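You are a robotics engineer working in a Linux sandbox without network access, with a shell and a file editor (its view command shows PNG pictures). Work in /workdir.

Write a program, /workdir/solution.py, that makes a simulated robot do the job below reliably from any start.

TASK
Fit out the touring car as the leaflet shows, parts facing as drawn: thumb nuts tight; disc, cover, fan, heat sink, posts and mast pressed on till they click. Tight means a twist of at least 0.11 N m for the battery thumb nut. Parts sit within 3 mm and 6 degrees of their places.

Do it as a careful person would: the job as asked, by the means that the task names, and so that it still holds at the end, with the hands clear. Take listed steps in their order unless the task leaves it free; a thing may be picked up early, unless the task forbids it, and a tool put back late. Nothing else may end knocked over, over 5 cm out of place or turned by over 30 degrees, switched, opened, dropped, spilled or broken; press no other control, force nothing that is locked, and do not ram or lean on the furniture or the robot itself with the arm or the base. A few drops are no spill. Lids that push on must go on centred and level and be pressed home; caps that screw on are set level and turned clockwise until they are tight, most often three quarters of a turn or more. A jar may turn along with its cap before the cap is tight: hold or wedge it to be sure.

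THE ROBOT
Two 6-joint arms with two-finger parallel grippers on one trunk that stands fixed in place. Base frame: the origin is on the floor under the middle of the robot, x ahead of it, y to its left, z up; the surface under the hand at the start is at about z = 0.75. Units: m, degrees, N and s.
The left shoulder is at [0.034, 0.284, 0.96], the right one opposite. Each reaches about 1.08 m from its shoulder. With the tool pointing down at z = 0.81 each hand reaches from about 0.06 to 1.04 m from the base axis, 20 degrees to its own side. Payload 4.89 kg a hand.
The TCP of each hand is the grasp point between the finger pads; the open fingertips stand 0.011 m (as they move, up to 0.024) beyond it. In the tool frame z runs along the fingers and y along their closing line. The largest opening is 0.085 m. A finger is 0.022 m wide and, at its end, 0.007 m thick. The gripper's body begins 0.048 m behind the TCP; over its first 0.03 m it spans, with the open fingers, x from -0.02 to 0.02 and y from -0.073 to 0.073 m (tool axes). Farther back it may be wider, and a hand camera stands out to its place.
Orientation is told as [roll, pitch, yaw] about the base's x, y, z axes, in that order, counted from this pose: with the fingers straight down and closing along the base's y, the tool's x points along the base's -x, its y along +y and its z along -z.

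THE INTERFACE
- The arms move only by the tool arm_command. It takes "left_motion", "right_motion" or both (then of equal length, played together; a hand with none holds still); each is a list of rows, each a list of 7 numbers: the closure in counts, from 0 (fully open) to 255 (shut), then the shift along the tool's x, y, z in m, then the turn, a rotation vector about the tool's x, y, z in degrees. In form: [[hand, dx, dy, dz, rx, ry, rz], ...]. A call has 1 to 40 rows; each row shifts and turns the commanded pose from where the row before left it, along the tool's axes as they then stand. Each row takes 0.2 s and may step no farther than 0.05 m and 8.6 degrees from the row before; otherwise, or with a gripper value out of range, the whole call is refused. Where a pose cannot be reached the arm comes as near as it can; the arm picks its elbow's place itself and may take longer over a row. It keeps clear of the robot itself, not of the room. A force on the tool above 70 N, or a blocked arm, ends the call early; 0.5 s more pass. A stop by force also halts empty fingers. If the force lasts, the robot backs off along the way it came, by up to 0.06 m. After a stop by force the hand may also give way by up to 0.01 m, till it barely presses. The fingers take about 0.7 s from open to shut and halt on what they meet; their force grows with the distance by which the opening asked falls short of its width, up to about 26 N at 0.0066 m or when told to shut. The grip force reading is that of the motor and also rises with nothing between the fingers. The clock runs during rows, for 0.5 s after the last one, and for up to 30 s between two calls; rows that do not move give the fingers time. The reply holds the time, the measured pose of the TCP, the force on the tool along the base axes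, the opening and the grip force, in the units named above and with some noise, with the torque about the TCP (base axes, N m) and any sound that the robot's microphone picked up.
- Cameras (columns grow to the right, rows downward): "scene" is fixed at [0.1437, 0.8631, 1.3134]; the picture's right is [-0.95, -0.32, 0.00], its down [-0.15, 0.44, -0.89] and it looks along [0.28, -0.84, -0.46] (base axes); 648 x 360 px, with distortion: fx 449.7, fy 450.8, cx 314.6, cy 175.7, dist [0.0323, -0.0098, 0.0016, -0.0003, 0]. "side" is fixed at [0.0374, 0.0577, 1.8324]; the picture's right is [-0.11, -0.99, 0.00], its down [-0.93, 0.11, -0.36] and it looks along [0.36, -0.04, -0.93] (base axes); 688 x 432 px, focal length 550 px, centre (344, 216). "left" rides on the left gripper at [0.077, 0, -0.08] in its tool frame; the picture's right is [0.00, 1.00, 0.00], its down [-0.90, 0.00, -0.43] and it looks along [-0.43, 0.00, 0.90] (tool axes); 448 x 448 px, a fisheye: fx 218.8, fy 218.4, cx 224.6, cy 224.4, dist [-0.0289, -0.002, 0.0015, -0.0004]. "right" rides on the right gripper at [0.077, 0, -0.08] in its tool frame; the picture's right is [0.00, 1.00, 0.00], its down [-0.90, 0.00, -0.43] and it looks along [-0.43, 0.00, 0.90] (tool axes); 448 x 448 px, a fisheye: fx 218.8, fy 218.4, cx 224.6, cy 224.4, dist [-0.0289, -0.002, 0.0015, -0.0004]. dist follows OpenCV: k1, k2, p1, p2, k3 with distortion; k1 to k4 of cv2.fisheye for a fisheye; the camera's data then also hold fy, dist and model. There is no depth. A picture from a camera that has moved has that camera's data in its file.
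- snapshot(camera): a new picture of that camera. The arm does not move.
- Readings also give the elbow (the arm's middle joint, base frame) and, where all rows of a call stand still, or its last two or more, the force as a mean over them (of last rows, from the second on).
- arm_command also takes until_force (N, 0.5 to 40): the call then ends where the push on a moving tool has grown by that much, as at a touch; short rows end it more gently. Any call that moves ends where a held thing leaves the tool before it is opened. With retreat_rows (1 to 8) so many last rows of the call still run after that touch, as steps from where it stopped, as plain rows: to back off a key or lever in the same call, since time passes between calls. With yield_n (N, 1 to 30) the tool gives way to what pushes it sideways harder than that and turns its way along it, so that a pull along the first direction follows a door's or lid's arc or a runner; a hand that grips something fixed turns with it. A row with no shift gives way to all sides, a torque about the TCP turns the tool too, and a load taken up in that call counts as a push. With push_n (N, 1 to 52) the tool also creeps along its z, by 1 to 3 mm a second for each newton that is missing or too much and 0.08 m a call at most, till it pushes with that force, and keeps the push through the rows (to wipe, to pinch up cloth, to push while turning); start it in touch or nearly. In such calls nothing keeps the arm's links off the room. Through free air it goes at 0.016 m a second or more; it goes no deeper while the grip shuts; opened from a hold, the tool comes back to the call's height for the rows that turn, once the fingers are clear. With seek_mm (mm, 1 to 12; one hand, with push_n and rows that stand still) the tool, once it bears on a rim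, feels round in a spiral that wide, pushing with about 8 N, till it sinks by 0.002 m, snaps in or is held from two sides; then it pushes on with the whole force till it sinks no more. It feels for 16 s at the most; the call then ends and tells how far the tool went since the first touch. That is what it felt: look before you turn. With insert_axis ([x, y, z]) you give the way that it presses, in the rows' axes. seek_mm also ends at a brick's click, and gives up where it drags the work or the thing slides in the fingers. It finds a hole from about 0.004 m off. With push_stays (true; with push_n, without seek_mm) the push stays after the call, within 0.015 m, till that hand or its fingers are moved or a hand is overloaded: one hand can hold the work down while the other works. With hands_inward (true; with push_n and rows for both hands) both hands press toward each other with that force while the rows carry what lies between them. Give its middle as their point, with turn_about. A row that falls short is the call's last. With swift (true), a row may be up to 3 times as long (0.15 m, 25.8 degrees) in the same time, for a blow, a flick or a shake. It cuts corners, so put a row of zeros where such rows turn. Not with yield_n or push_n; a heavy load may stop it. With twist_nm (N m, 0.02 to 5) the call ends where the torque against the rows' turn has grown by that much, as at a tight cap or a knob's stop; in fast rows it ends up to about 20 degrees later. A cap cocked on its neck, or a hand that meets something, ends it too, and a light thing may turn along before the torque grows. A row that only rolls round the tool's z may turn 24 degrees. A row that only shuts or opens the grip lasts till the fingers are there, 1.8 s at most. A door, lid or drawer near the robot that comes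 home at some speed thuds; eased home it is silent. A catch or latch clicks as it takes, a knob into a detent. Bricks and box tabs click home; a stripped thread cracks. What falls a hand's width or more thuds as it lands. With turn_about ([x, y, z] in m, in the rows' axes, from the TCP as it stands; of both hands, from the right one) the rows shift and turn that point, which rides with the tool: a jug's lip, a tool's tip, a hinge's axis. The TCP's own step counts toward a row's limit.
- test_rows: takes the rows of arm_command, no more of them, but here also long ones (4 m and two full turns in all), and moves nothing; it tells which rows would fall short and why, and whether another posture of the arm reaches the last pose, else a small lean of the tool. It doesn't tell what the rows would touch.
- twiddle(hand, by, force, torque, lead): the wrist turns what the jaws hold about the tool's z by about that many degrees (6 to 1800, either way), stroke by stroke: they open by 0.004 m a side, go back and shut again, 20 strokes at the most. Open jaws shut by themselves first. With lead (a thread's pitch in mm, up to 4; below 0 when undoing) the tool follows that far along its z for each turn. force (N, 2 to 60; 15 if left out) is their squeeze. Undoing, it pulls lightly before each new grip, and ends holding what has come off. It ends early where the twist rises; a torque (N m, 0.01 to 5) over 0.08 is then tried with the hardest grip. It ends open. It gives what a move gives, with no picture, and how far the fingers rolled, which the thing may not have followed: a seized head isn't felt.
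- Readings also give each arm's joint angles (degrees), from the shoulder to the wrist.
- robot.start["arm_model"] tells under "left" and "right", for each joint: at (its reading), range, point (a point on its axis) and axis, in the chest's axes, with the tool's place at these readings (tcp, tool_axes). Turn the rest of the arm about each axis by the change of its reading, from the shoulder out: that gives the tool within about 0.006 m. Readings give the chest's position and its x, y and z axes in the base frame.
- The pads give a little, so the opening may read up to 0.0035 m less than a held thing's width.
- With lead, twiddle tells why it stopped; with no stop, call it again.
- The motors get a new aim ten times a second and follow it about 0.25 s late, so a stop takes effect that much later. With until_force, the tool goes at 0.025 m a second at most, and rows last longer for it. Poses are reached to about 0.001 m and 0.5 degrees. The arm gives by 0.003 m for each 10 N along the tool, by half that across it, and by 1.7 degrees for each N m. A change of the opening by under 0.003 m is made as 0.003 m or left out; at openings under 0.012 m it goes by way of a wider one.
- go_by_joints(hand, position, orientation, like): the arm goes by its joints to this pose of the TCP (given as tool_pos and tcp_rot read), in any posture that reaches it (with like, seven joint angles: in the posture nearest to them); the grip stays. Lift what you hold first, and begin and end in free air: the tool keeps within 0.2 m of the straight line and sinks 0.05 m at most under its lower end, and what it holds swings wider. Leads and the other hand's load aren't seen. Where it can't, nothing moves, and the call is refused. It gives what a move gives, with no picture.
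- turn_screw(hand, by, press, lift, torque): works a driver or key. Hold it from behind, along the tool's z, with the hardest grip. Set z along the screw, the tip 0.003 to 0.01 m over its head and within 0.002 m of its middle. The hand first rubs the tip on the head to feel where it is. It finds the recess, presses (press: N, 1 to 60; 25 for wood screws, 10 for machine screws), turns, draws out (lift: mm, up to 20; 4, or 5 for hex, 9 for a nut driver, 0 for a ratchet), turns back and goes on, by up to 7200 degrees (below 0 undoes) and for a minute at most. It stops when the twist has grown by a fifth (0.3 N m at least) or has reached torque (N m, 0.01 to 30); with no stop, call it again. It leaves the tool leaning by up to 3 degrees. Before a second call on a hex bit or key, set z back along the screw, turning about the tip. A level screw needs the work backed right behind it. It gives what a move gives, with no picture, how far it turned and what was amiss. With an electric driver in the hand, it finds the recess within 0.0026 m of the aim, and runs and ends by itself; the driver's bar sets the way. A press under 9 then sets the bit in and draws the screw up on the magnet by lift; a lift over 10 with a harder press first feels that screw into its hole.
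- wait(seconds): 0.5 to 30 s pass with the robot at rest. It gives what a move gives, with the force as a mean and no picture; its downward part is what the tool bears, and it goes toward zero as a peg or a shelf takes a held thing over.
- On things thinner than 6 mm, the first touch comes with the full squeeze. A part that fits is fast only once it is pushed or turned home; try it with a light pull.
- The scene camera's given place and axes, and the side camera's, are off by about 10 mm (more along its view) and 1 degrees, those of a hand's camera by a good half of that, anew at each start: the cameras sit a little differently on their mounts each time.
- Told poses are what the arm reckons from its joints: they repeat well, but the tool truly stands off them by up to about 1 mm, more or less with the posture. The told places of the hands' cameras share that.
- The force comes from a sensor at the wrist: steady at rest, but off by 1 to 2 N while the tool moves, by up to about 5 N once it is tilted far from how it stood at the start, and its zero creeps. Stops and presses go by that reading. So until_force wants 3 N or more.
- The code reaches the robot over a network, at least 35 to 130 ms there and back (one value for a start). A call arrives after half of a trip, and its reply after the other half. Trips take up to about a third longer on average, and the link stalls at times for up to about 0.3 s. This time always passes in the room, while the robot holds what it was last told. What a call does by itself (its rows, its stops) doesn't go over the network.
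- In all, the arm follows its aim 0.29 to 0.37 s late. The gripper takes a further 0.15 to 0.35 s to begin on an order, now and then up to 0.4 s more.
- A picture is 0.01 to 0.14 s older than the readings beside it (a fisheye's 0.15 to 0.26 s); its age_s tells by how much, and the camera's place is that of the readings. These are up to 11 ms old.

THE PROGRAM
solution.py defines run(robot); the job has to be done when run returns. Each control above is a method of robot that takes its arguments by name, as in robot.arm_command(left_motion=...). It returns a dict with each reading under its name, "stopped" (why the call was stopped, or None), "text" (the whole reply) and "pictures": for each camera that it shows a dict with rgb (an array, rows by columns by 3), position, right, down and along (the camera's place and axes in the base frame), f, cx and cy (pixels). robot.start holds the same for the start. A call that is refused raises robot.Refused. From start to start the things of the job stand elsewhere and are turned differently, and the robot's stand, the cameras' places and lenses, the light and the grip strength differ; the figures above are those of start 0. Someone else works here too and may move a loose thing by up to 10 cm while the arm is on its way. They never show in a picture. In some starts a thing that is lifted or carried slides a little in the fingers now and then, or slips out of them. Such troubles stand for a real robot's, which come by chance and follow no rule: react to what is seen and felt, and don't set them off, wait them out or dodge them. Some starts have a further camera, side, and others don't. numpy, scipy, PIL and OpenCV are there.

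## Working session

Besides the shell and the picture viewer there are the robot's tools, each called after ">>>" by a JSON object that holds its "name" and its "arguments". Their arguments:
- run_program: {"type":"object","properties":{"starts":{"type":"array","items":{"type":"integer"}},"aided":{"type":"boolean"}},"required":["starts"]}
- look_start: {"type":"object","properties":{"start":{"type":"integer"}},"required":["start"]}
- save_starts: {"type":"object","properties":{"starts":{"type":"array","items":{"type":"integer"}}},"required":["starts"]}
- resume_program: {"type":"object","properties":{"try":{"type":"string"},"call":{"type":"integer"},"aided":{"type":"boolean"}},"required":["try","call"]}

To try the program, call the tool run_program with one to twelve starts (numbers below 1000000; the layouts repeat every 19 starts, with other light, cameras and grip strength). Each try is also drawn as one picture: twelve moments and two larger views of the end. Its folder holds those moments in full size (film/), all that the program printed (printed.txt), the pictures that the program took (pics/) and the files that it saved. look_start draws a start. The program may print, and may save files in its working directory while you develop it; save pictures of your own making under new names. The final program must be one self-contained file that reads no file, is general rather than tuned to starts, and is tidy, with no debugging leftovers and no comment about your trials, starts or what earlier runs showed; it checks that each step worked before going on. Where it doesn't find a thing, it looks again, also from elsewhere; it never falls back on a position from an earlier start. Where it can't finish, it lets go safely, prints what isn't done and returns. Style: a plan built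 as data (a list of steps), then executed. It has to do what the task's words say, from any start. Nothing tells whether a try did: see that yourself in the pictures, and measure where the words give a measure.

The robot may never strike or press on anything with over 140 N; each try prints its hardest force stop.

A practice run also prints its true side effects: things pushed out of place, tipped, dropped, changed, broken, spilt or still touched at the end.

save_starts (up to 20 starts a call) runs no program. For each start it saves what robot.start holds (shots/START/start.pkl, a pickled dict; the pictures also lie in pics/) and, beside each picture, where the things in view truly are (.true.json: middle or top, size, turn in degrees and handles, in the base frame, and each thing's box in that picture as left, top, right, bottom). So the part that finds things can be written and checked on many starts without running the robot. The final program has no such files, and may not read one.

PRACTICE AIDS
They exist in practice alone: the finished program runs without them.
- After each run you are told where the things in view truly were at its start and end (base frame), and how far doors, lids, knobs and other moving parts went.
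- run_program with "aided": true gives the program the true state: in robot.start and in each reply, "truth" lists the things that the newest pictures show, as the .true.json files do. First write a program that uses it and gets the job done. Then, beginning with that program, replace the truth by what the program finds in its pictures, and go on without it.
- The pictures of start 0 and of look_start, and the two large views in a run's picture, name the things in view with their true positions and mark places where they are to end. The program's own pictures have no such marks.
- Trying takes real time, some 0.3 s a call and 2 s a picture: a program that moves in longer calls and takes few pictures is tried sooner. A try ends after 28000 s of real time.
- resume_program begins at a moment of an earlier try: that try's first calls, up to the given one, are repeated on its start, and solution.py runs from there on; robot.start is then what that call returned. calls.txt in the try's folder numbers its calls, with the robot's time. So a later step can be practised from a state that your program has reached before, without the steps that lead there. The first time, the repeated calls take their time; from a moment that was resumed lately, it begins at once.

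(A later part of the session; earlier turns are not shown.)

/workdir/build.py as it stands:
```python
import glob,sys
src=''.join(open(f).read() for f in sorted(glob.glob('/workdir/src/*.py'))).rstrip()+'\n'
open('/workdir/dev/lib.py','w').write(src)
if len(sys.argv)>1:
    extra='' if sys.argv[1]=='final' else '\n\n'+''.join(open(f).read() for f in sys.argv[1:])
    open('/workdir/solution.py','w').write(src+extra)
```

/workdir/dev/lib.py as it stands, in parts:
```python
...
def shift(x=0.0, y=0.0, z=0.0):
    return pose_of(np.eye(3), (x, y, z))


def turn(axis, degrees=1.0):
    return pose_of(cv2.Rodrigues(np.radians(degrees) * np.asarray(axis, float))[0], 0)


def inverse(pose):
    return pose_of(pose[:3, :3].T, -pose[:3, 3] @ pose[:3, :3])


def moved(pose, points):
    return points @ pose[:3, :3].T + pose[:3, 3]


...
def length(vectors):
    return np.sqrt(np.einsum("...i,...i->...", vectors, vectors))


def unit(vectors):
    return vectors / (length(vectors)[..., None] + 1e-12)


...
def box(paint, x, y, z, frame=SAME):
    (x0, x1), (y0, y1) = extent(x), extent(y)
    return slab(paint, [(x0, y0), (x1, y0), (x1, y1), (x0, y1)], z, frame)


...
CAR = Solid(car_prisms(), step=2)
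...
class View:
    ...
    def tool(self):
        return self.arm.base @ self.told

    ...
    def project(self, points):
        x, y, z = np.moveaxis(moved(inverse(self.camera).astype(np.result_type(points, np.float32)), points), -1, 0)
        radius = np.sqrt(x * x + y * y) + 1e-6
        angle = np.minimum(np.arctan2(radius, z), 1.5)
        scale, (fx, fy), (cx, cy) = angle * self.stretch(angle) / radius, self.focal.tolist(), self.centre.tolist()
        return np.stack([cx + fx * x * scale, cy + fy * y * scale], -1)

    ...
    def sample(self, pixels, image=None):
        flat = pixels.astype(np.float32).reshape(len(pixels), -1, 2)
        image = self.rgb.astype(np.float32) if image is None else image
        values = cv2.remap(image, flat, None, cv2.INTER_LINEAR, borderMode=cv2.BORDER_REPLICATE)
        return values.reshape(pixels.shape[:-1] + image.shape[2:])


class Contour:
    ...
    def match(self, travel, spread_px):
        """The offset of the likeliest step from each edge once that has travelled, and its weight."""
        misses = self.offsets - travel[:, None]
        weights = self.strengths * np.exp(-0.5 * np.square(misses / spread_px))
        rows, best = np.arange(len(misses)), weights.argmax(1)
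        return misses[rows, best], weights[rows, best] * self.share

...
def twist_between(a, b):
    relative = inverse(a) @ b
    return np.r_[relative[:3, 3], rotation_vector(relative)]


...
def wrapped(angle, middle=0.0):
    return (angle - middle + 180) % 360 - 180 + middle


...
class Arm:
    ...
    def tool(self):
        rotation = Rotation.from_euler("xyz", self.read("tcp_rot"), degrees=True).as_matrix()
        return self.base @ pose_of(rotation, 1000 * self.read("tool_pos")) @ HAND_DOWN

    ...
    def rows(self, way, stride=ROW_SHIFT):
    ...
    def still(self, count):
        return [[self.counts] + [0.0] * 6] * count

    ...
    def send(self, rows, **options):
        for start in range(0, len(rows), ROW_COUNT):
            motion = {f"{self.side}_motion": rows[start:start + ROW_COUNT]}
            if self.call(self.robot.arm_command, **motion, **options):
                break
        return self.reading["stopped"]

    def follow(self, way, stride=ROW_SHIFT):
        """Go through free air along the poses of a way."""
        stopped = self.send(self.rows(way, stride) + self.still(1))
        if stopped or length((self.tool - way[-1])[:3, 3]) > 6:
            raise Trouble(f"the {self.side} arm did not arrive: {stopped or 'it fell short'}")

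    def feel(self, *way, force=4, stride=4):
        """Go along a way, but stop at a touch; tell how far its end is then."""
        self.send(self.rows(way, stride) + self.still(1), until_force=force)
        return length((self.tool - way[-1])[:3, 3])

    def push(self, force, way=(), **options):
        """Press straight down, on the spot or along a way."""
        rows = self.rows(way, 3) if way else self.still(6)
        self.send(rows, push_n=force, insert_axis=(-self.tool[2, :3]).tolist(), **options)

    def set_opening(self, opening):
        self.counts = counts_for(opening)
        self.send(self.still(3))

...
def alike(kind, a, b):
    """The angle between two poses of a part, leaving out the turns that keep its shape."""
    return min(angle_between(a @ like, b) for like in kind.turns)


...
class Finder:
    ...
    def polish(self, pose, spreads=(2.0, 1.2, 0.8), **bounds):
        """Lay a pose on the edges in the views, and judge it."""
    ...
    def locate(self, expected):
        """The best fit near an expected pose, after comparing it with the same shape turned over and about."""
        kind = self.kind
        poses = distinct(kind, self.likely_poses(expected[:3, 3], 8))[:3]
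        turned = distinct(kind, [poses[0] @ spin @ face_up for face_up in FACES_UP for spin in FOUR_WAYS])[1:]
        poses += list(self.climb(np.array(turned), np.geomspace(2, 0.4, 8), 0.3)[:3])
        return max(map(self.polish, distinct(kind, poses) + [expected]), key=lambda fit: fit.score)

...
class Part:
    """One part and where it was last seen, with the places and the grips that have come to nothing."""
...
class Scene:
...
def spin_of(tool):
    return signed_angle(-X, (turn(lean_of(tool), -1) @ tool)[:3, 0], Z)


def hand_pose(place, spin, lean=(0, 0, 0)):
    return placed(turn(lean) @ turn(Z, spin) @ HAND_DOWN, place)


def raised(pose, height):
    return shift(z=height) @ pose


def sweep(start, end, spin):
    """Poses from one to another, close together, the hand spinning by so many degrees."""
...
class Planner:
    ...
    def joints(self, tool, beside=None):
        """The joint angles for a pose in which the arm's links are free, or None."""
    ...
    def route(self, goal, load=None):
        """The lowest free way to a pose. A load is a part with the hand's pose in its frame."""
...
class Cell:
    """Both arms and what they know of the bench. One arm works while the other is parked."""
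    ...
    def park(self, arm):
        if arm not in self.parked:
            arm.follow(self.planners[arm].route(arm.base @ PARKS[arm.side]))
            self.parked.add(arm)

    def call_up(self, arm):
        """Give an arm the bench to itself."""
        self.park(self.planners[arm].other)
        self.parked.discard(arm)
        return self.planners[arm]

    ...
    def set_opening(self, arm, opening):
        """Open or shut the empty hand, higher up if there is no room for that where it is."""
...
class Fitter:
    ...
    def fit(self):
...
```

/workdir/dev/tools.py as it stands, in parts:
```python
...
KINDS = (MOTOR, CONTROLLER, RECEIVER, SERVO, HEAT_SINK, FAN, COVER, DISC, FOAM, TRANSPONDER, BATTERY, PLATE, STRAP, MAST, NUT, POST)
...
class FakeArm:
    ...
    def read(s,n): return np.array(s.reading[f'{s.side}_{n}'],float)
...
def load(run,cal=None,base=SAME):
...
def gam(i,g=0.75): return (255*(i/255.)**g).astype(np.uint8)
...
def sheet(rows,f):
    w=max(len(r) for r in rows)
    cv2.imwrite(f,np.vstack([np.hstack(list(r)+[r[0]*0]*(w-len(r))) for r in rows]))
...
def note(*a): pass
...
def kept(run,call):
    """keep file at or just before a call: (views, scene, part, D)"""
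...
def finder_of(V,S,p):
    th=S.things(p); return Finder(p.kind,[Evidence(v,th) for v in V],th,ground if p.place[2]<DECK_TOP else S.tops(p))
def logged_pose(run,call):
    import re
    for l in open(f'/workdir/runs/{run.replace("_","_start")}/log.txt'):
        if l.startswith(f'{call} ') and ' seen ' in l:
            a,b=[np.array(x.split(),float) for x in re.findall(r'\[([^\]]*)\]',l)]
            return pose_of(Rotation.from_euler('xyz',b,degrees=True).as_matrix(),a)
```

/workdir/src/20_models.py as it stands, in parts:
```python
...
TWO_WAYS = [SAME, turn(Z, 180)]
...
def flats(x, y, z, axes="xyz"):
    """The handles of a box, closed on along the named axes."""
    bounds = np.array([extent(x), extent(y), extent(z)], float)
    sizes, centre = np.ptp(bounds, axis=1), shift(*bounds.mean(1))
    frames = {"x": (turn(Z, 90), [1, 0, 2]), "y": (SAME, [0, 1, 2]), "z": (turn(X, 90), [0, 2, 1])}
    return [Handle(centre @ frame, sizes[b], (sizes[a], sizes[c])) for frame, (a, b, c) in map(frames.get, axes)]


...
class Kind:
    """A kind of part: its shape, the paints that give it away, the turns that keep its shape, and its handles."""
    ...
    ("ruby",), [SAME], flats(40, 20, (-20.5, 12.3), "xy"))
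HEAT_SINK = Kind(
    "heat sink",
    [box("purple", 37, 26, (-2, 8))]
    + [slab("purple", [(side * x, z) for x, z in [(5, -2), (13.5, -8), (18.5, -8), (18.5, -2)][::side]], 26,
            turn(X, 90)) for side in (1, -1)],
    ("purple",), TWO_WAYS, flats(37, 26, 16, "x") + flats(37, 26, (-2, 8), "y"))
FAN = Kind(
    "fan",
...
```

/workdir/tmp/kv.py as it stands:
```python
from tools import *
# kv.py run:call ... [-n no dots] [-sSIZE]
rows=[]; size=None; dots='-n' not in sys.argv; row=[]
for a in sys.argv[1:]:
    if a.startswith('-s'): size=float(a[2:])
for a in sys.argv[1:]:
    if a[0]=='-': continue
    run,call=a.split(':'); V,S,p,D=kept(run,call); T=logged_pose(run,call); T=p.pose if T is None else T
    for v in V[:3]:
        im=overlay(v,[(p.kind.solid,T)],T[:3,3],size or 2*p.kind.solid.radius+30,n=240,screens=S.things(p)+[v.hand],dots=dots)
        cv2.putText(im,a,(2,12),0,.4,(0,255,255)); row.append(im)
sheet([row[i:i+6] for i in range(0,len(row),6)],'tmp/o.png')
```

View /workdir/runs/014_start7/film.png

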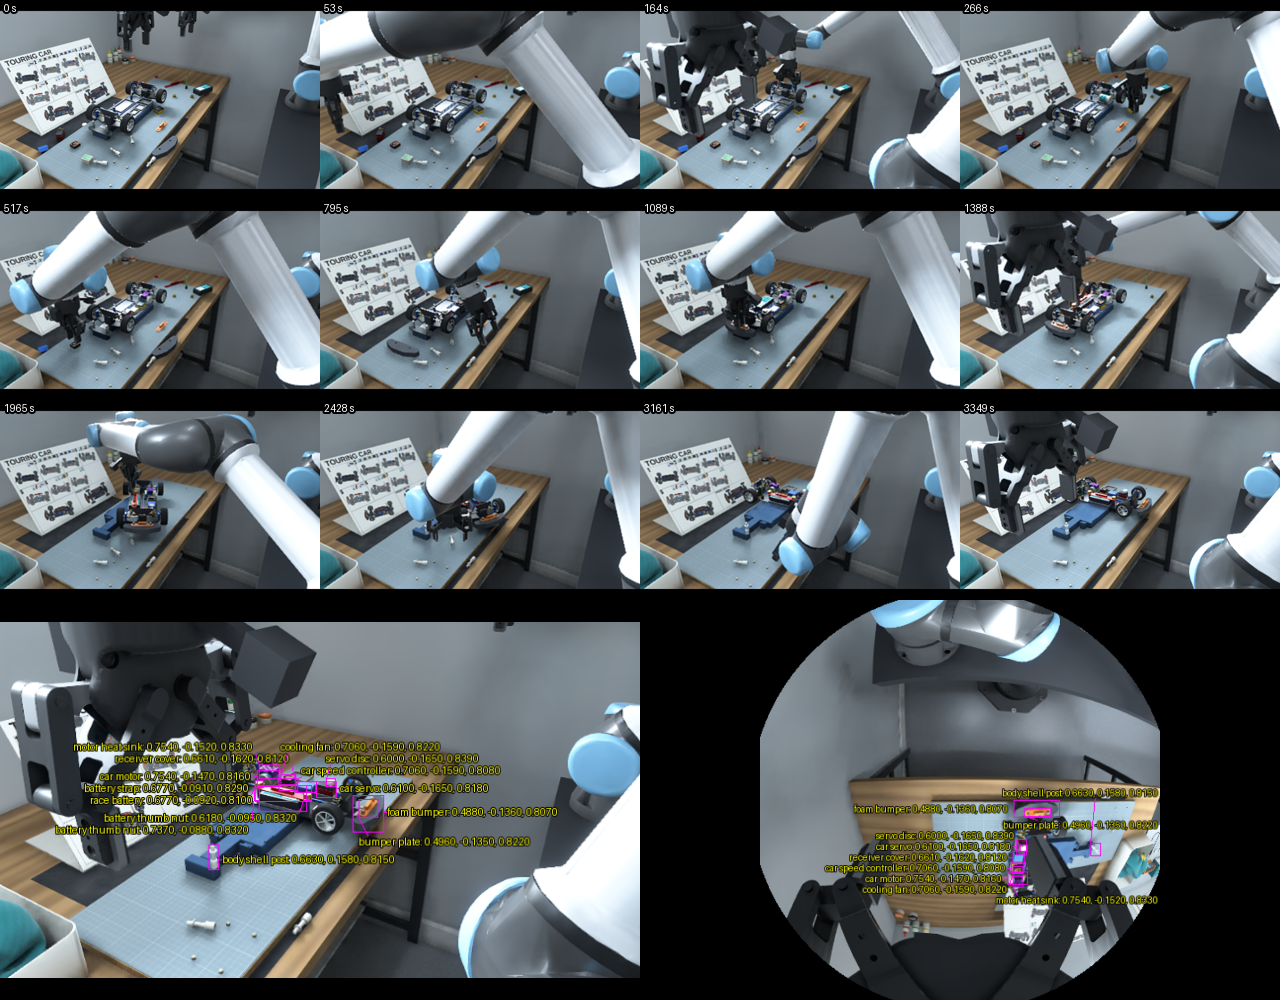

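```bash
cd /workdir
python3 dev/lg.py 014_5 post | cut -c1-330 | head -24;  python3 dev/lg.py 014_14 post mast cover | cut -c1-420
```

```text
#895 t2319 post 
 903 seen 0.72 o2.4 [45.7 116.2 7.6] [89 -11 -169] | misfit 214.7 -91.1 88.8 | grip left SPOT c6.9 29/60 w13+4/7 to [-30 164 25.6] [0 0 90] | took 0.5 w12.9/13.0 | down: left 0.5 
 920 seen 0.60 o1.7 [-30.2 163.4 22.9] [0 0 90] | misfit 180.8 -75.8 0.3 | grip left SEAT c0.6 0/0 w7+10/10 | took 0.7 w6.8/7.0 | hand: 0.46 -0.8 -0.4 0.1 | TF=[0 1 1] | at [0.2 -0.1 1.3] | > push=28 z=135.2 F=[-2 2 26] w=6.8 snap | TROUBLE the left: it fell short 
 941 seen 0.33 o0.9 [-151.4 26.6 98.9] [-7 6 -4] | > z=112.5 F=[-2 -1 1] w=84.7 pop | TROUBLE the right: it fell short 
 1003 seen 0.55 o1.8 [291.2 127 23] [0 0 5] | misfit 452.2 -75.7 0.6 fast | grip left SEAT c0.7 1/0 w7+10/10 | took 0.9 w6.8/7.0 | hand: 0.41 -0.9 -0.7 0.6 | at [-0.8 0.1 -2.3] | > push=28 z=97.0 F=[0 0 0] w=6.8 
 1024 seen 0.39 o1.4 [-147.2 13.4 13.3] [156 56 79] | misfit 14.9 -85.4 121.1 | TROUBLE no grip clears its surroundings 
 1032 seen 0.58 o2.1 [-150.2 26.9 22.2] [-2 0 75] | misfit 1.1 -76.5 1.6 | grip right SEAT c4.9 32/30 w7+7/10 | took 0.8 w6.8/7.0 | hand: 0.36 -0.0 -0.4 0.0 | at [0.2 -0.3 -2] | > push=28 z=103.5 F=[-1 -2 1] w=6.8 
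 1052 seen 0.47 o2.6 [-144.1 25.2 25.8] [-30 -3 63] | misfit 6.5 -72.9 30.0 | grip right SEAT c2.9 30/0 w7+7/10 | took 0.6 w0.0/7.0 | TROUBLE the fingers did not close on it 
 1066 seen 0.58 o2.3 [-147.3 25.5 22.3] [-1 -1 29] | misfit 3.7 -76.4 1.1 | grip right SEAT c7.5 31/30 w7+4/10 | took 0.7 w6.8/7.0 | TROUBLE there is no free way | TF=[-1 -2 1] 
 1084 seen 0.55 o1.8 [-146.7 26 22] [-1 -1 7] | misfit 3.9 -76.7 1.1 | TROUBLE no grip clears its surroundings 
 1092 seen 0.56 o1.5 [-146.9 26.5 22.5] [-1 -1 11] | misfit 3.5 -76.2 1.5 | TROUBLE no grip clears its surroundings | GAVE UP 
#1093 t2808 post 
 1100 seen 0.61 o1.9 [-146.6 26 22.6] [-1 0 68] | misfit 54.2 -76.1 1.3 | TROUBLE no grip clears its surroundings 
 1108 seen 0.57 o1.5 [-146.9 26.5 22.8] [-2 0 70] | misfit 54.5 -75.9 2.3 | TROUBLE no grip clears its surroundings 
 1116 seen 0.59 o1.8 [-146.5 26 22.7] [-2 0 79] | misfit 54.1 -76.0 1.6 | TROUBLE no grip clears its surroundings 
 1124 seen 0.56 o1.7 [-146.9 26.7 23.2] [-2 1 88] | misfit 54.8 -75.5 1.9 | TROUBLE no grip clears its surroundings 
 1132 seen 0.60 o1.9 [-146.6 25.9 22.4] [-1 1 88] | misfit 54.0 -76.3 1.6 | TROUBLE no grip clears its surroundings 
 1140 seen 0.59 o1.7 [-146.9 26.6 23] [0 -2 -29] | misfit 54.6 -75.7 1.7 | TROUBLE no grip clears its surroundings 
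 1148 seen 0.62 o1.8 [-146.7 26.1 22.5] [0 -2 -20] | misfit 54.2 -76.2 1.7 | TROUBLE no grip clears its surroundings 
 1156 seen 0.61 o1.3 [-146.9 26.3 23] [-1 -1 40] | misfit 54.4 -75.7 1.7 | TROUBLE no grip clears its surroundings | GAVE UP

#272 t587 cover 
 278 seen 0.68 o2.8 [184.1 98.8 6.9] [0 0 55] | misfit 174.7 -35.8 55.1 | grip left SEAT c0.5 0/0 w29+10/10 | took 0.2 w0.0/29.0 | TROUBLE the fingers did not close on it 
 293 seen 0.00 o0.0 [125.9 76.9 41.3] [-88 19 -151] 
 307 seen 0.70 o2.8 [110 162.5 7] [0 -1 52] | misfit 154.7 -35.7 51.7 | grip left SEAT c3.3 1/0 w29+10/10 | took 0.6 w28.9/29.0 | hand: 0.69 -0.0 0.8 -2.0 | TF=[-1 -1 0] | at [0.3 -0.2 1.2] | > push=28 z=60.4 F=[-10 5 27] w=28.9 snap | TROUBLE the left: it fell short 
 328 seen 0.73 o2.7 [21.5 35.6 42.7] [1 0 180] | misfit 0.6 0.0 1.1 fast 
#654 t1768 mast 
 660 seen 0.67 o2.2 [-355.1 107.2 43.8] [0 0 13] | misfit 310.3 -28.0 0.1 | grip right SEAT c0.0 0/0 w5+10/10 | took 0.2 w3.3/4.6 | hand: 0.42 0.5 -0.7 -1.5 | TF=[0 0 0] | at [0.4 -0.5 9] | > push=25 seek=3 z=71.4 F=[0 0 2] w=3.3 SANK snap | at [0.4 -0.2 -20.2] 
 680 seen 0.52 o1.6 [-86.8 -48.4 72.5] [0 0 5] | misfit 0.6 0.7 0.1 fast 
#680 t1829 post 
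 688 seen 0.51 o1.8 [265.4 122.7 23.1] [0 -1 -57] | misfit 426.1 -75.6 0.6 | grip left SEAT c0.7 1/0 w7+10/10 | took 0.9 w6.7/7.0 | hand: 0.53 0.3 -1.1 -0.7 | TF=[-2 0 -1] | at [0.5 -0.4 1.2] | > push=28 z=135.2 F=[-6 5 28] w=7.0 snap | TROUBLE the left: it fell short 
 709 seen 0.22 o1.6 [-150.6 28.6 98.5] [173 4 24] | > z=110.9 F=[0 0 0] w=84.7 pop 
 768 seen 0.38 o1.6 [-152.9 30.8 100] [0 -5 137] | misfit 4.0 1.3 5.4 fast | grip right SEAT c0.7 5/0 w7+10/10 | took 1.1 w6.7/7.0 | hand: 0.36 0.3 1.5 3.5 | TF=[0 0 0] | at [-0.4 -0.7 9.2] | > push=25 seek=3 z=135.4 F=[0 -2 2] w=6.7 SANK snap | at [-1.9 1.9 -0.6] 
 788 seen 0.55 o1.9 [-151.8 29.6 99.3] [0 0 126] | misfit 2.5 0.6 0.2 fast | TF=[0 0 1] | > push=34 z=145.8 F=[-4 -2 34] w=0.0 | pressed [0.1 -0.6 -0.5] | TROUBLE the right: it fell short 
 801 seen 0.54 o2.1 [-151.7 29.7 99.4] [0 0 115] | misfit 2.4 0.7 0.0 fast | grip right SEAT c0.6 0/0 w7+10/10 | took 0.7 w6.7/7.0 | TF=[0 0 0] pop | hand: 0.34 1.2 -0.6 -2.1 | TF=[1 0 1] | at [-0.1 -0.6 9.5] | > push=25 seek=3 z=135.8 F=[-2 -1 1] w=6.7 SANK snap | at [-0.1 -0.8 -0.1] 
 821 seen 0.55 o2.0 [-151.9 29.4 99.5] [0 0 124] | misfit 2.3 0.8 0.2 fast | TF=[0 0 1] | > push=34 z=145.9 F=[-4 -3 34] w=0.0 | pressed [0.5 -0.7 -0.6] | TROUBLE the right: it fell short 
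 834 seen 0.53 o2.1 [-151.8 29.4 99.2] [0 0 120] | misfit 2.2 0.5 0.3 fast 
#834 t2140 post 
 841 seen 0.72 o2.4 [254 -97.8 7.3] [-88 -52 43] | misfit 409.9 -91.4 88.5 | grip left SEAT c8.5 28/60 w13+4/4 | took 0.6 w12.9/13.0 | hand: 0.00 0.9 -0.2 -2.2 | TF=[-1 2 0] | at [-0.3 -0.4 8.9] | > push=25 seek=3 z=96.5 F=[-1 2 3] w=12.9 SANK | at [-2.6 2.5 2.5] | TROUBLE the left: it fell short 
 865 seen 0.00 o-1.6 [-143.2 -14.4 10.7] [60 -56 25] 
 924 seen 0.37 o1.9 [-151.1 -28 100.3] [173 -1 -32] | misfit 1.1 1.6 173.1 | grip right SPOT c17.0 53/30 w13+10/10 to [-270 74 9.5] [90 0 180] | took 0.3 w14.1/13.0 | > z=101.8 F=[-1 -1 0] w=0.0 the held thing left the tool | TROUBLE the right: stopped in row 23 (right hand): the held thing left the tool; the commanded pose is now the measured one 
 939 seen 0.58 o2.2 [-186.3 51 8.3] [93 36 61] | misfit 87.0 -90.4 92.3 | grip right SPOT c28.7 2/0 w13+10/10 to [-260 94 7.3] [-90 0 -120] | TF=[0 0 0] | TROUBLE the fingers met something on their way to it 
 951 seen 0.58 o2.2 [-185.9 51.1 7.9] [-91 -8 -121] | misfit 86.9 -90.8 90.8 | grip right SPOT c31.3 29/30 w13+7/10 to [-260 94 9.5] [-90 0 -120] | took 0.6 w11.8/13.0 | down: left 0.5 
 968 seen 0.54 o2.1 [-260 94.3 7.8] [-89 -13 -121] | misfit 164.5 -90.9 88.6 | grip right SEAT c6.6 29/60 w13+7/7 | took 0.5 w12.9/13.0 | hand: 0.00 -0.4 -0.1 0.7 | TF=[-1 -2 -1] | at [0.7 -0.4 8.9] | > push=25 seek=3 z=96.7 F=[-1 0 2] w=12.9 SANK | at [-1.6 0.6 2.7] 
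 988 seen 0.52 o1.2 [-151.1 -27.5 100.7] [0 0 -112] | misfit 1.2 2.0 0.2 | TF=[0 0 1] | > push=34 z=145.8 F=[-3 -1 34] w=0.0 snap | pressed [0.8 -1.2 -2] | TROUBLE the right: it fell short 
 1001 seen 0.57 o2.1 [-151.2 -27.4 100] [0 0 -101] | misfit 1.3 1.3 0.3 fast
```

```bash
cd /workdir && sed -i 's/ | TROUBLE the \(left\|right\): it fell short//' /dev/null; python3 dev/lg.py 014_16 speed heat cover transp | cut -c1-380 | head -22;  python3 dev/lg.py 014_5 servo heat | cut -c1-380; python3 dev/lg.py 014_7 foam | cut -c1-380; python3 dev/lg.py 014_18 mast| cut -c1-380
```

```text
#131 t283 speed controller 
 138 seen 0.54 o2.0 [5.2 235.3 0.6] [-88 -1 -18] | misfit 201.6 -38.9 89.8 | grip left SPOT c3.1 43/30 w34+10/10 to [310 4 14.6] [-15 0 120] | TROUBLE there is no free way 
 147 seen 0.58 o2.1 [4.9 235.9 0.4] [-89 0 -18] | misfit 202.1 -39.1 90.3 | grip left SPOT c3.2 29/45 w34+10/10 to [310 4 14.6] [-15 0 -90] | took 0.7 w33.9/34.0 | down: left 1.3 
 164 seen 0.63 o2.0 [306.6 5.1 10.5] [0 0 90] | misfit 333.1 -29.0 89.9 | grip left SEAT c0.8 1/0 w32+10/10 | took 0.3 w31.9/32.0 | hand: 0.61 -0.3 0.8 -1.1 | TF=[0 0 1] | at [0.2 0.3 0.1] 
 183 seen 0.61 o0.7 [-25 36 39.8] [0 0 0] | misfit 0.0 0.3 0.5 
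#233 t529 heat sink 
 240 seen 0.52 o2.6 [-315.3 174.4 8.2] [1 0 180] | misfit 281.0 -56.1 1.0 | grip right SEAT c0.8 1/0 w37+10/7 | took 0.8 w37.1/37.0 | hand: 0.41 OTHER 1.1 1.5 29.5 SLID | TF=[0 -2 0] | at [0.2 0 3.6] | > push=25 seek=3 z=84.3 F=[2 2 8] w=37.1 | at [-2.2 -1.5 3.8] | hand: 0.46 OTHER -1.0 -7.3 -17.0 SLID | TF=[0 -1 0] | at [-0.1 -0.6 6] | > push=25 seek=5 z=82.3 F=[-2 6 7] w=37.1
 270 seen 0.62 o1.5 [-315.4 167.4 8.4] [0 0 1] | misfit 277.7 -55.9 0.6 | grip right SEAT c1.2 0/0 w26+10/10 | took 0.8 w26.1/26.0 | hand: 0.69 0.1 1.9 -1.2 | TF=[0 0 1] | at [0.1 0.2 1.2] | > push=28 z=88.4 F=[-6 -3 28] w=26.1 snap | TROUBLE the right: it fell short 
 291 seen 0.41 o1.7 [-68.6 32.5 67] [-2 3 0] | misfit 4.5 2.7 3.2 fast | grip right SEAT c0.8 3/0 w37+10/7 | took 0.7 w37.7/37.0 | TF=[0 1 -1] pop | hand: 0.44 0.8 2.5 8.2 SLID | TF=[0 0 1] | at [-0.1 -0.5 3.9] | > push=25 seek=3 z=87.8 F=[1 0 2] w=37.1 SANK | at [0.5 0.6 2.3] | > push=28 z=83.2 F=[-4 -3 25] w=37.1 snap | TROUBLE the right: it fell short 
 313 seen 0.46 o1.7 [-72.4 32.3 65.8] [0 -4 0] | misfit 0.6 1.5 3.7 fast 
#342 t819 cover 
 348 seen 0.72 o2.9 [162.7 -79 6.4] [-1 -1 87] | misfit 182.5 -36.3 87.2 | drag [17.3 -10 0] slant 25 | TF=[0 0 1] | > push=5 z=32.4 F=[0 1 1] w=0.0 
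 361 seen 0.70 o2.7 [162.5 -79.4 6.2] [-1 -1 87] | misfit 182.6 -36.5 86.9 | drag [17.3 -10 0] slant 25 | TF=[0 1 2] | > push=5 z=33.3 F=[0 0 0] w=0.0 
 374 seen 0.71 o2.7 [162.4 -79.7 5.9] [-1 -1 87] | misfit 182.7 -36.8 86.5 | drag [17.3 -10 0] slant 25 | TF=[0 1 2] | > push=5 z=33.2 F=[-1 0 1] w=0.0 
 387 seen 0.71 o2.7 [162.3 -79.5 6.2] [-1 -1 86] | misfit 182.5 -36.5 86.3 | drag [17.3 -10 0] slant 25 | TF=[-1 1 2] | > push=5 z=32.7 F=[0 0 0] w=0.0 
 400 seen 0.74 o2.7 [162.2 -79.8 5.9] [-1 -1 86] | misfit 182.6 -36.8 86.4 | drag [17.3 -10 0] slant 25 | TF=[-1 0 2] | > push=5 z=32.5 F=[-1 0 0] w=0.0 
 413 seen 0.71 o2.7 [162.1 -79.8 6.2] [-1 -2 86] | misfit 182.5 -36.5 86.1 | drag [17.3 -10 0] slant 25 | TF=[0 1 2] | > push=5 z=34.3 F=[-1 0 1] w=0.0 
 426 seen 0.71 o2.6 [161.9 -80 5.9] [-1 -1 86] | misfit 182.5 -36.8 86.4 | drag [17.3 -10 0] slant 25 | TF=[-1 1 1] | > push=5 z=33.5 F=[-1 0 1] w=0.0 
 439 seen 0.72 o2.7 [162 -79.8 6.2] [-1 -1 87] | misfit 182.5 -36.5 87.2 | TROUBLE no grip clears its surroundings 
 447 seen 0.65 o2.8 [162.7 -79.3 6.1] [1 1 87] | misfit 182.7 -36.6 86.7 | TROUBLE no grip clears its surroundings 
 455 seen 0.72 o2.9 [162.1 -79.6 6.2] [-1 -1 86] | misfit 182.4 -36.5 86.3 | drag [17.3 -10 0] slant 25 | TF=[-1 1 2] | > push=5 z=34.7 F=[-2 0 1] w=0.0 

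#163 t357 servo 
 169 seen 0.59 o2.1 [305.2 244.2 -4.9] [-90 0 -38] | misfit 312.6 -54.4 96.4 | grip left SPOT c2.1 30/60 w40+10/10 to [-30 154 20.8] [0 0 -150] | TROUBLE the left: it fell short 
 179 seen 0.48 o2.0 [305.1 244.3 -4.8] [-88 0 -38] | misfit 312.6 -54.3 94.1 | grip left SPOT c2.9 28/45 w40+10/10 to [-30 154 22.7] [-15 0 -150] | took 0.6 w39.9/40.0 | down: left 0.9 
 196 seen 0.62 o2.0 [-32.6 158.6 21.5] [1 0 -150] | misfit 161.1 -28.0 150.4 | grip left SEAT c0.2 1/0 w20+10/10 | took 0.8 w20.1/20.0 | hand: 0.62 0.1 4.2 -1.6 SLID | TF=[0 0 1] | at [-0.4 0.2 9.1] | > push=10 seek=3 z=67.4 F=[0 0 2] w=20.1 SANK | at [3.6 -0.5 -2.7] 
 216 seen 0.54 o0.4 [72.2 35.3 49.7] [2 0 0] | misfit 0.8 0.2 1.6 
#216 t483 heat sink 
 223 seen 0.66 o2.6 [-209.5 -100.3 8.5] [0 0 6] | misfit 190.0 -55.8 6.1 | grip right SEAT c1.4 0/0 w26+10/10 | took 1.0 w25.8/26.0 | hand: 0.71 -0.2 0.3 -0.7 | TF=[-1 1 2] | at [0.1 -0.2 1.8] | > push=28 z=89.0 F=[-7 -2 28] w=25.8 snap | TROUBLE the right: it fell short 
 244 seen 0.40 o1.6 [-76.8 33.1 68.2] [0 25 180] | misfit 3.9 3.9 25.0 fast | grip right SEAT c1.8 25/0 w26+10/10 | took 0.5 w25.8/26.0 | TF=[-1 0 0] pop | hand: 0.60 OTHER -3.4 6.3 24.2 SLID | TF=[-2 -1 0] | at [-1 0.2 4.3] | > push=25 seek=3 z=82.5 F=[-1 0 2] w=25.8 SANK | at [-5.7 0.9 -6.5] | > push=28 z=81.5 F=[-10 -4 28] w=25.8 | TROUBLE the right: it fell short 
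 266 seen 0.35 o1.4 [-106.4 31.8 55.9] [-177 -74 -11] | misfit 33.4 -8.4 106.5 | grip right SPOT c5.0 61/30 w26+10/10 to [-250 144 12.8] [0 -15 150] | took 0.5 w25.8/26.0 | TF=[0 0 2] | down: left 4.2 
 283 seen 0.56 o1.6 [-247.5 142.4 8.7] [-179 0 150] | misfit 206.5 -55.6 179.2 | grip right SPOT c17.0 31/60 w37+10/10 to [-250 144 13.3] [90 0 60] | took 0.7 w37.2/37.0 | TF=[1 0 2] | down: left 0.5 
 300 seen 0.60 o1.9 [-250.2 144.6 13.5] [90 -1 59] | misfit 210.0 -50.8 104.2 | grip right SEAT c9.6 30/60 w37+10/4 | took 0.8 w37.2/37.0 | hand: 0.52 -0.0 0.2 -1.3 | TF=[3 1 4] | at [0.5 0 1.6] | > push=28 z=82.0 F=[4 0 21] w=37.2 snap | TROUBLE the right: it fell short 
 321 seen 0.47 o1.6 [-71.8 32.2 67.1] [1 -8 0] | misfit 1.2 2.8 8.0 fast | pressed [0 -0.3 -2.6] 
 333 seen 0.49 o2.1 [-72.7 32.5 64.2] [0 -7 -2] | misfit 0.6 -0.1 6.8 fast | grip right SEAT c2.5 8/15 w26+10/10 | took 0.5 w25.8/26.0 | TF=[-1 0 0] pop | hand: 0.67 -0.8 2.4 5.5 SLID | TF=[-2 0 1] | at [-0.3 -0.3 0.7] | > push=28 z=87.6 F=[-7 -2 26] w=25.8 snap | TROUBLE the right: it fell short 
 354 seen 0.43 o1.7 [-71.9 32.6 67] [1 -6 0] | misfit 1.3 2.7 6.0 fast | TF=[-1 0 1] | > push=34 z=96.6 F=[-9 -3 34] w=0.0 | pressed [0.1 -0.1 -2.4] | TROUBLE the right: it fell short 
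 367 seen 0.64 o1.8 [-72.4 32.4 64.6] [0 0 0] | misfit 0.7 0.3 0.5 fast

#314 t709 foam bumper 
 320 seen 0.79 o2.0 [110.1 230.8 -6.7] [0 1 80] | misfit 244.8 -44.7 79.8 | grip left SEAT c4.5 1/0 w36+4/10 | took 0.4 w24.5/36.0 | hand: 0.30 OTHER 5.4 14.6 -39.1 SLID | TF=[0 2 0] | TF=[0 2 1] | at [0.4 -3.9 34.1] | > push=10 seek=3 z=102.1 F=[-1 1 1] w=24.5 SANK | at [-3.2 0.5 22.1] | hand: 0.24 OTHER 6.7 11.5 -3.3 SLID | TF=[-1 1 2] | at [-0.1 0.3 27.1] | > push=10 seek=5 
 349 seen 0.08 o0.2 [85.3 282 51.2] [91 -2 -91] 
 363 seen 0.60 o1.3 [275.1 -5.4 9.6] [0 0 2] | misfit 83.7 -28.4 2.5 | grip left SEAT c2.3 1/0 w36+10/10 | took 0.2 w24.5/36.0 | hand: 0.18 0.0 0.8 -0.8 | TF=[0 1 1] | at [-0.7 -0.3 31.6] | > push=10 seek=3 z=59.6 F=[-1 1 2] w=36.0 SANK | at [0.8 0.9 -0.5] 
 384 seen 0.59 o0.5 [192 0.9 38.7] [0 1 1] | misfit 1.0 0.7 0.9

#652 t1756 mast 
 658 seen 0.76 o2.2 [-354.7 108.4 43.4] [0 0 -37] | misfit 310.5 -28.4 0.1 | grip right SEAT c0.1 0/0 w5+10/10 | took 0.8 w3.1/4.6 | hand: 0.40 0.4 -1.8 -1.8 | TF=[1 0 0] | at [0 0.4 1.3] | > push=28 z=89.4 F=[-4 -3 27] w=3.1 snap | TROUBLE the right: it fell short 
 679 seen 0.43 o0.5 [-88.4 -49.8 37] [0 3 27] | misfit 1.6 -34.8 2.7 fast | grip right SEAT c0.2 3/0 w5+10/10 | took 1.2 w12.0/4.6 | TROUBLE the fingers did not close on it 
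 693 seen 0.62 o1.2 [-87.1 -48.6 72.4] [0 0 115] | misfit 0.4 0.6 0.2 fastsed: couldn't edit /dev/null: not a regular file
```

```bash
cd /workdir && cat > tmp/hands.py <<'EOF'
import re,glob,sys,collections
D=collections.defaultdict(list)
for f in sorted(glob.glob(f'runs/{sys.argv[1]}_*/log.txt')):
    s=f.split('start')[1].split('/')[0]
    for l in open(f):
        m=re.match(r'(\d+) \d+ (\S.*)',l)
        if m: k=m[2][:5]
        m=re.match(r'(\d+) .*hand: (\S+) usual=(\w+) across (\S+) along (\S+) turn (\S+)',l)
        if m:
            a,b,t=map(float,m.groups()[3:])
            D[k].append(f"{s}:{m[1]}({m[2][1:]}{'' if m[3]=='True' else '*'} {a:.1f} {b:.0f} {t:.0f})" if abs(a)>1 or abs(b)>3.5 or abs(t)>5 else None)
for k,v in D.items(): print(k,len(v),' '.join(x for x in v if x and k!='mast' and not (x.startswith('0:') and int(x[2:x.index('(')])>1500))[:900])
EOF
python3 tmp/hands.py 014; grep -c "left the tool" runs/014*/log.txt; grep -h "thud" runs/014*/log.txt | cut -c1-100 | head -20
```

```text
motor 14 0:82(.58 -0.3 1 17) 16:82(.59 1.3 3 -5) 16:101(.48 0.1 1 8) 2:99(.55* -0.9 2 -35) 2:118(.71 -0.0 1 -9) 5:82(.68* -0.3 0 10) 7:82(.57 -0.8 2 -7)
speed 8 1:125(.63 0.5 1 -7)
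recei 8 
servo 8 5:204(.62 0.1 4 -2)
heat  18 0:256(.62* -2.1 10 30) 0:261(.59* -2.7 -6 16) 1:239(.54* -1.4 6 27) 1:275(.69 -1.7 7 6) 16:248(.41* 1.1 2 30) 16:253(.46* -1.0 -7 -17) 16:299(.44 0.8 2 8) 5:252(.60* -3.4 6 24) 5:341(.67 -0.8 2 6) 7:201(.43* 0.7 -2 21) 7:206(.44* -1.2 0 -20)
fan 23 0:825(.50* -0.3 0 -8) 14:259(.57 1.2 2 -1)
cover 21 0:1078(.60* 2.8 -5 -12) 0:1104(.73* 1.5 -0 -17) 0:1185(.65 0.7 0 -6) 0:1233(.69 1.1 0 -8)
disc 8 14:376(.00 1.2 3 9) 18:401(.00* -8.0 8 -5)
foam  9 18:440(.25* 6.9 4 -22) 2:348(.34* 3.4 27 -15) 5:462(.37* 2.4 26 -14) 7:328(.30* 5.4 15 -39) 7:333(.24* 6.7 12 -3)
trans 27 14:483(.58* -1.1 -0 -6) 16:610(.60 -0.3 4 -2) 16:629(.60* -1.7 -2 -12) 18:469(.64 -0.0 2 -5) 2:572(.66 -0.4 -0 -6) 5:706(.63 -0.0 5 2) 7:416(.63 0.1 5 2)
batte 13 16:663(.62 2.3 6 -1) 5:750(.59 0.3 5 -2) 7:441(.62 1.3 4 -3)
strap 23 14:533(.72 1.8 2 -2)
mast 24 
post 57 1:707(.00 -2.2 2 5) 1:733(.00 -1.3 -0 7) 14:809(.34 1.2 -1 -2) 16:974(.00* 2.9 7 -24) 16:1212(.35* -11.9 1 -34) 16:1217(.45* -3.8 4 -40) 16:1320(.44 1.9 -2 -3) 16:1325(.35 1.1 -1 -5) 16:1355(.43 -1.2 1 2) 16:1441(.00* -1.7 -1 -4) 16:1496(.49* -1.2 -3 -1) 16:1606(.36* 11.2 -2 -16) 2:818(.56* -1.7 5 5) 7:810(.00 -1.0 4 6)
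bumpe 4 
thumb 14 18:624(.58 -0.1 4 -2) 2:690(.61 0.1 4 -1) 7:520(.63 -0.5 4 -2)
runs/014_start0/log.txt:0
runs/014_start1/log.txt:2
runs/014_start14/log.txt:2
runs/014_start16/log.txt:2
runs/014_start18/log.txt:0
runs/014_start2/log.txt:0
runs/014_start5/log.txt:0
runs/014_start7/log.txt:0
872 2521       >  z=150.6 F=[-1.  0.  1.] w=0.0 the held thing left the tool thud
```

```bash
cd /workdir && ./py tmp/kv.py 014_16:348 014_2:360 014_5:1092 014_14:709 014_5:941 014_7:614 -n -s130
```

```text
(no output)
```

View /workdir/tmp/o.png

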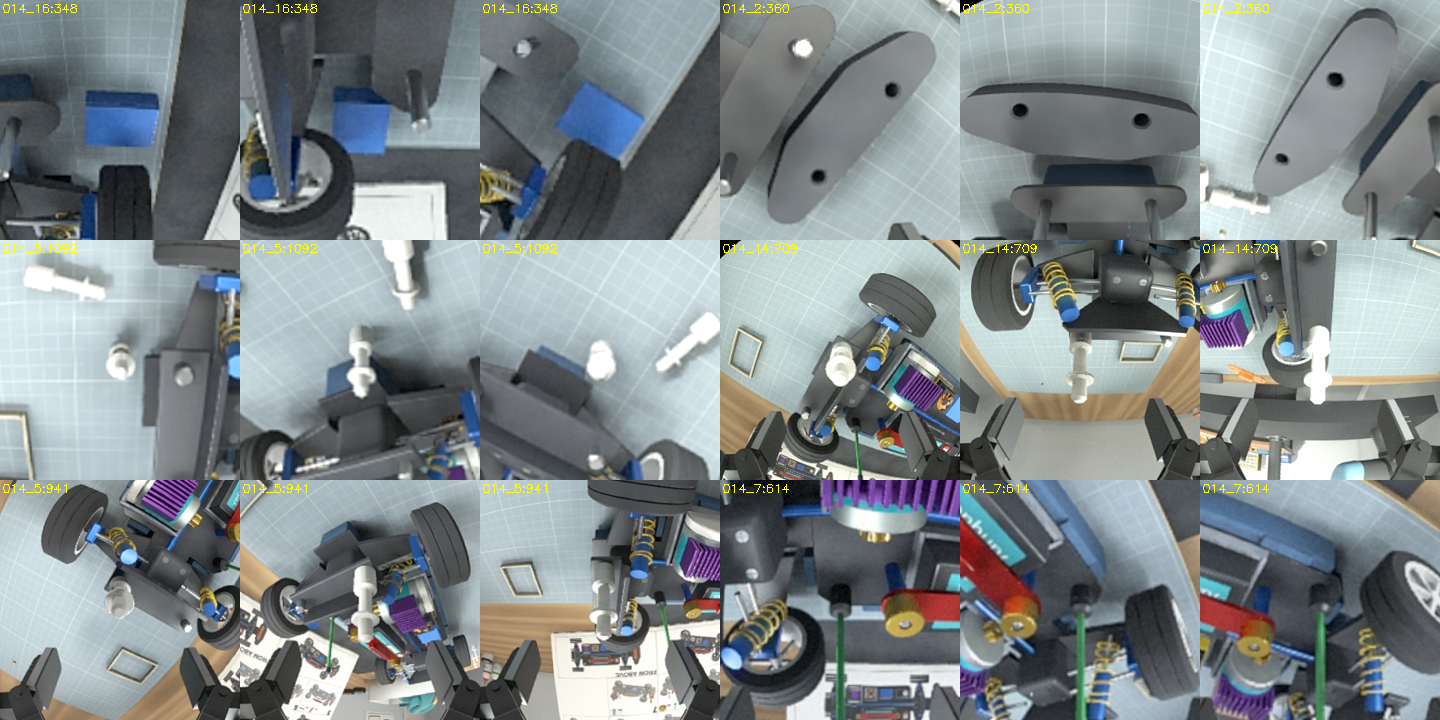

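```bash
cd /workdir && cat > tmp/t.py <<'EOF'
from tools import *
# orthographic textures of heat sink faces
ims=[]
for run,call in (('014_5',223),('014_16',240),('014_16',270),('014_5',300),('014_5',283),('014_18',0)):
    if not call: continue
    V,S,p,D=kept(run,call); T=logged_pose(run,call)
    for v in V:
        e=unit(moved(inverse(T),v.eye))
        for ax in (1,2):
            if abs(e[ax])>0.55:
                u,w=np.meshgrid(np.arange(-22,22,.125),np.arange(15,-15,-.125))
                P=np.stack([u,np.sign(e[1])*13+0*u,w],-1) if ax==1 else np.stack([u,w,np.sign(e[2])*8+0*u],-1)
                im=gam(v.sample(v.project(moved(T,P))).astype(np.uint8)[:,:,::-1].copy(),.55)
                for k in range(-20,21,5): cv2.line(im,(int((k+22)*8),0),(int((k+22)*8),8 if k else 16),(0,255,255)); cv2.line(im,(0,int((15-k)*8)),(8 if k else 16,int((15-k)*8)),(0,255,255))
                ims.append((ax,abs(e[ax]),im))
ims.sort(key=lambda t:(t[0],-t[1]))
a=[i[2] for i in ims if i[0]==1][:4]; b=[i[2] for i in ims if i[0]==2][:4]
sheet([a,b],'tmp/o.png')
EOF
./py tmp/t.py
```

```text
(no output)
```

View /workdir/tmp/o.png

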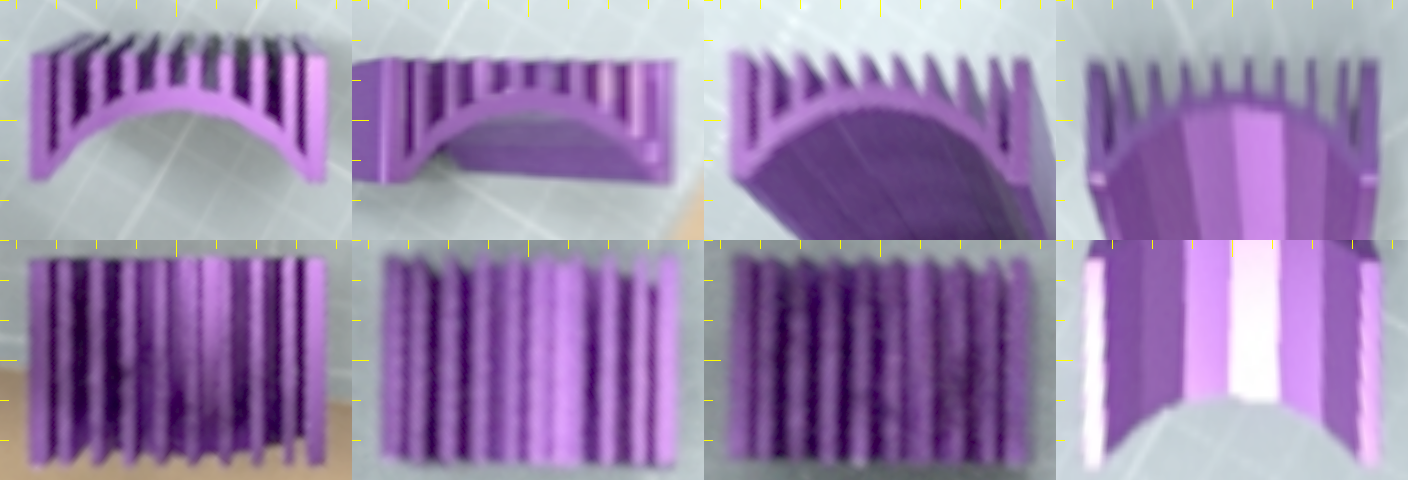

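```bash
cd /workdir && python3 - <<'EOF'
s=open('src/20_models.py').read()
a=s.index('HEAT_SINK = Kind('); b=s.index('FAN = Kind(')
s=s[:a]+'''HEAT_SINK = Kind(
    "heat sink",
    [box("purple", 6.2, 26, (18.4, 20.8), shift(z=-17) @ turn(Y, angle)) for angle in (-51, -34, -17, 0, 17, 34, 51)]
    + [box("purple", 1.4, 26, (np.sqrt(20 ** 2 - x ** 2) - 17, 8), shift(x)) for x in range(-14, 15, 4)]
    + [box("purple", (side * 16.2, side * 18.5), 26, (-7.8, 8)) for side in (1, -1)],
    ("purple",), TWO_WAYS, flats(37, 26, 16, "x") + flats(37, 26, (-2, 8), "y"))
'''+s[b:]
open('src/20_models.py','w').write(s)
EOF
cat > tmp/t.py <<'EOF'
from tools import *
import re
for run in sys.argv[1:]:
  out=[]
  for f in sorted(glob.glob(f'runs/014_start{run}/keep/*close.pkl'))[:30]:
    if pickle.load(open(f,'rb'))['kind']!=4: continue
    call=int(f[-14:-10]); V,S,p,D=kept('014_'+run,call); F=finder_of(V,S,p); t=time.time()
    a=F.polish(p.pose); b=F.locate(p.pose); old=logged_pose('014_'+run,call)
    ref=shift(-73,32,64.3) if length(p.place-(-73,32,64.3))<.1 else old
    e=lambda T: f"{length((T-ref)[:3,3]):.1f}/{alike(HEAT_SINK,T,ref):.0f}"
    out.append(f"{call}{'S' if ref is not old else ''}: {a.support:.2f} {e(a.pose)} {b.support:.2f} {e(b.pose)} {time.time()-t:.0f}s")
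  print(run,' | '.join(out[:7]),flush=True)
EOF
./all2 tmp/t.py "0 1 2 5" "7 14 16 18"
```

```text
0 213: 0.00 57.7/80 0.35 12.4/78 2s | 227: 0.54 0.2/180 0.71 0.2/1 1s | 248: 0.35 7.6/20 0.72 4.7/21 1s | 274: 0.00 22.0/45 0.33 4.2/6 1s | 333: 0.28 5.5/164 0.31 5.1/8 1s | 436: 0.28 12.6/19 0.33 3.4/6 1s | 494: 0.30 11.4/152 0.36 7.4/167 1s
1 213: 0.71 0.0/0 0.71 0.0/0 1s | 222: 0.68 0.1/1 0.68 0.1/1 1s | 231: 0.69 0.1/1 0.69 0.1/1 1s | 253: 0.43 0.5/1 0.72 10.4/19 1s | 267: 0.41 7.4/10 0.74 4.6/7 1s | 288: 0.43 8.0/5 0.65 0.3/1 1s
2 231: 0.68 0.1/1 0.68 0.1/1 1s | 253: 0.42 6.5/1 0.57 0.7/5 1s
5 223: 0.78 0.1/0 0.78 0.1/0 1s | 244: 0.42 6.5/27 0.74 5.8/25 1s | 266: 0.29 23.3/116 0.32 8.2/17 1s | 283: 0.17 8.5/165 0.73 0.1/0 1s | 300: 0.74 0.3/1 0.74 0.3/1 1s | 321: 0.00 24.9/8 0.53 1.6/4 1s | 333S: 0.49 0.4/7 0.74 0.9/1 1s
7 193: 0.50 0.2/179 0.70 0.1/1 2s | 218S: 0.72 0.4/1 0.72 0.4/1 1s
14 210: 0.49 0.2/179 0.64 0.2/1 1s | 231: 0.35 6.4/6 0.50 2.6/7 1s | 244S: 0.47 0.4/5 0.60 0.5/1 1s
16 240: 0.48 0.5/179 0.67 0.3/1 1s | 270: 0.34 8.4/2 0.68 0.2/1 1s | 291: 0.40 8.0/5 0.55 4.2/2 1s | 313: 0.32 7.6/2 0.64 1.2/4 1s
18 210: 0.52 0.3/180 0.70 0.2/1 1s | 231: 0.34 6.3/13 0.70 2.5/12 1s | 289: 0.00 49.0/151 0.54 1.5/3 1s | 300S: 0.71 0.3/0 0.71 0.3/0 1s
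```

```bash
cd /workdir && cat > dev/x_exp.py <<'EOF'
def restore(robot,f):
    D=pickle.load(open(f,'rb')); c=Cell(robot,Scene([Part(KINDS[k],T) for k,T in D['parts']],D['leaflet'])); DEV['cell']=c
    for a in c.arms: a.base,a.mount=D['arms'][a.side]
    return c
def run(robot):
    c=restore(robot,'/workdir/runs/014_start14/keep/step00.pkl'); a=c.arms[0]; pl=c.call_up(a)
    def st(tag): note(tag,a.tool[:3,3],a.read('contact_force'),a.opening)
    T=hand_pose((300,20,40),0); a.follow(pl.route(T)); a.set_opening(0)
    for mode in (0,1,2):
        a.follow([T]); st('start'); a.feel(raised(T,-25)); st('touch'); a.push(28); st('push'); 
        if mode==0: note(a.reading['text'][:60],a.reading['text'][-400:])
        if mode==1: a.send(a.still(3)); st('still')
        if mode==2: a.call(robot.wait,seconds=1); st('wait')
        a.send(a.rows([raised(a.tool,28)],8)+a.still(1)); st('up28')
    a.follow([raised(T,160)]); a.set_opening(46)
    out=[]; rng=np.random.default_rng(1); n=0
    while len(out)<260:
        arm=c.arms[len(out)>=170]; p=c.planners[arm]
        if len(out)==170 and n==0: c.park(a); c.call_up(arm); arm.follow(p.route(hand_pose((-200,50,220),0))); n=1
        place=np.array([rng.uniform(-100,380) if arm is a else rng.uniform(-420,-100),rng.uniform(60,260),rng.uniform(10,40)])
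        G=hand_pose(place,rng.uniform(0,360),turn(Z,rng.uniform(0,360))[:3,0]*rng.uniform(15,65))
        q=p.joints(G)
        if q is None: continue
        expected=(q-arm.angles)@(arm.linkage.axes[:,2]*(1,0,0,0,0,1)); spin=wrapped(spin_of(G)-spin_of(arm.tool),expected)
        way=sweep(arm.tool,G,spin)[::-1][::2][::-1]; rows=[]; h=arm.tool
        for w in way: t=twist_between(h,w); rows.append([arm.counts,*(t[:3]/1000).tolist(),*t[3:].tolist()]); h=w
        t0=time.time()
        try: r=robot.test_rows(**{arm.side+'_motion':rows})
        except robot.Refused as e: r=dict(text='REFUSED '+str(e))
        out.append((arm.side,G,q,len(rows),{k:v for k,v in r.items() if k!='pictures'},time.time()-t0))
    pickle.dump(out,open('tests.pkl','wb'))
EOF
python3 build.py dev/x_dev.py dev/x_exp.py
```

```text
(no output)
```

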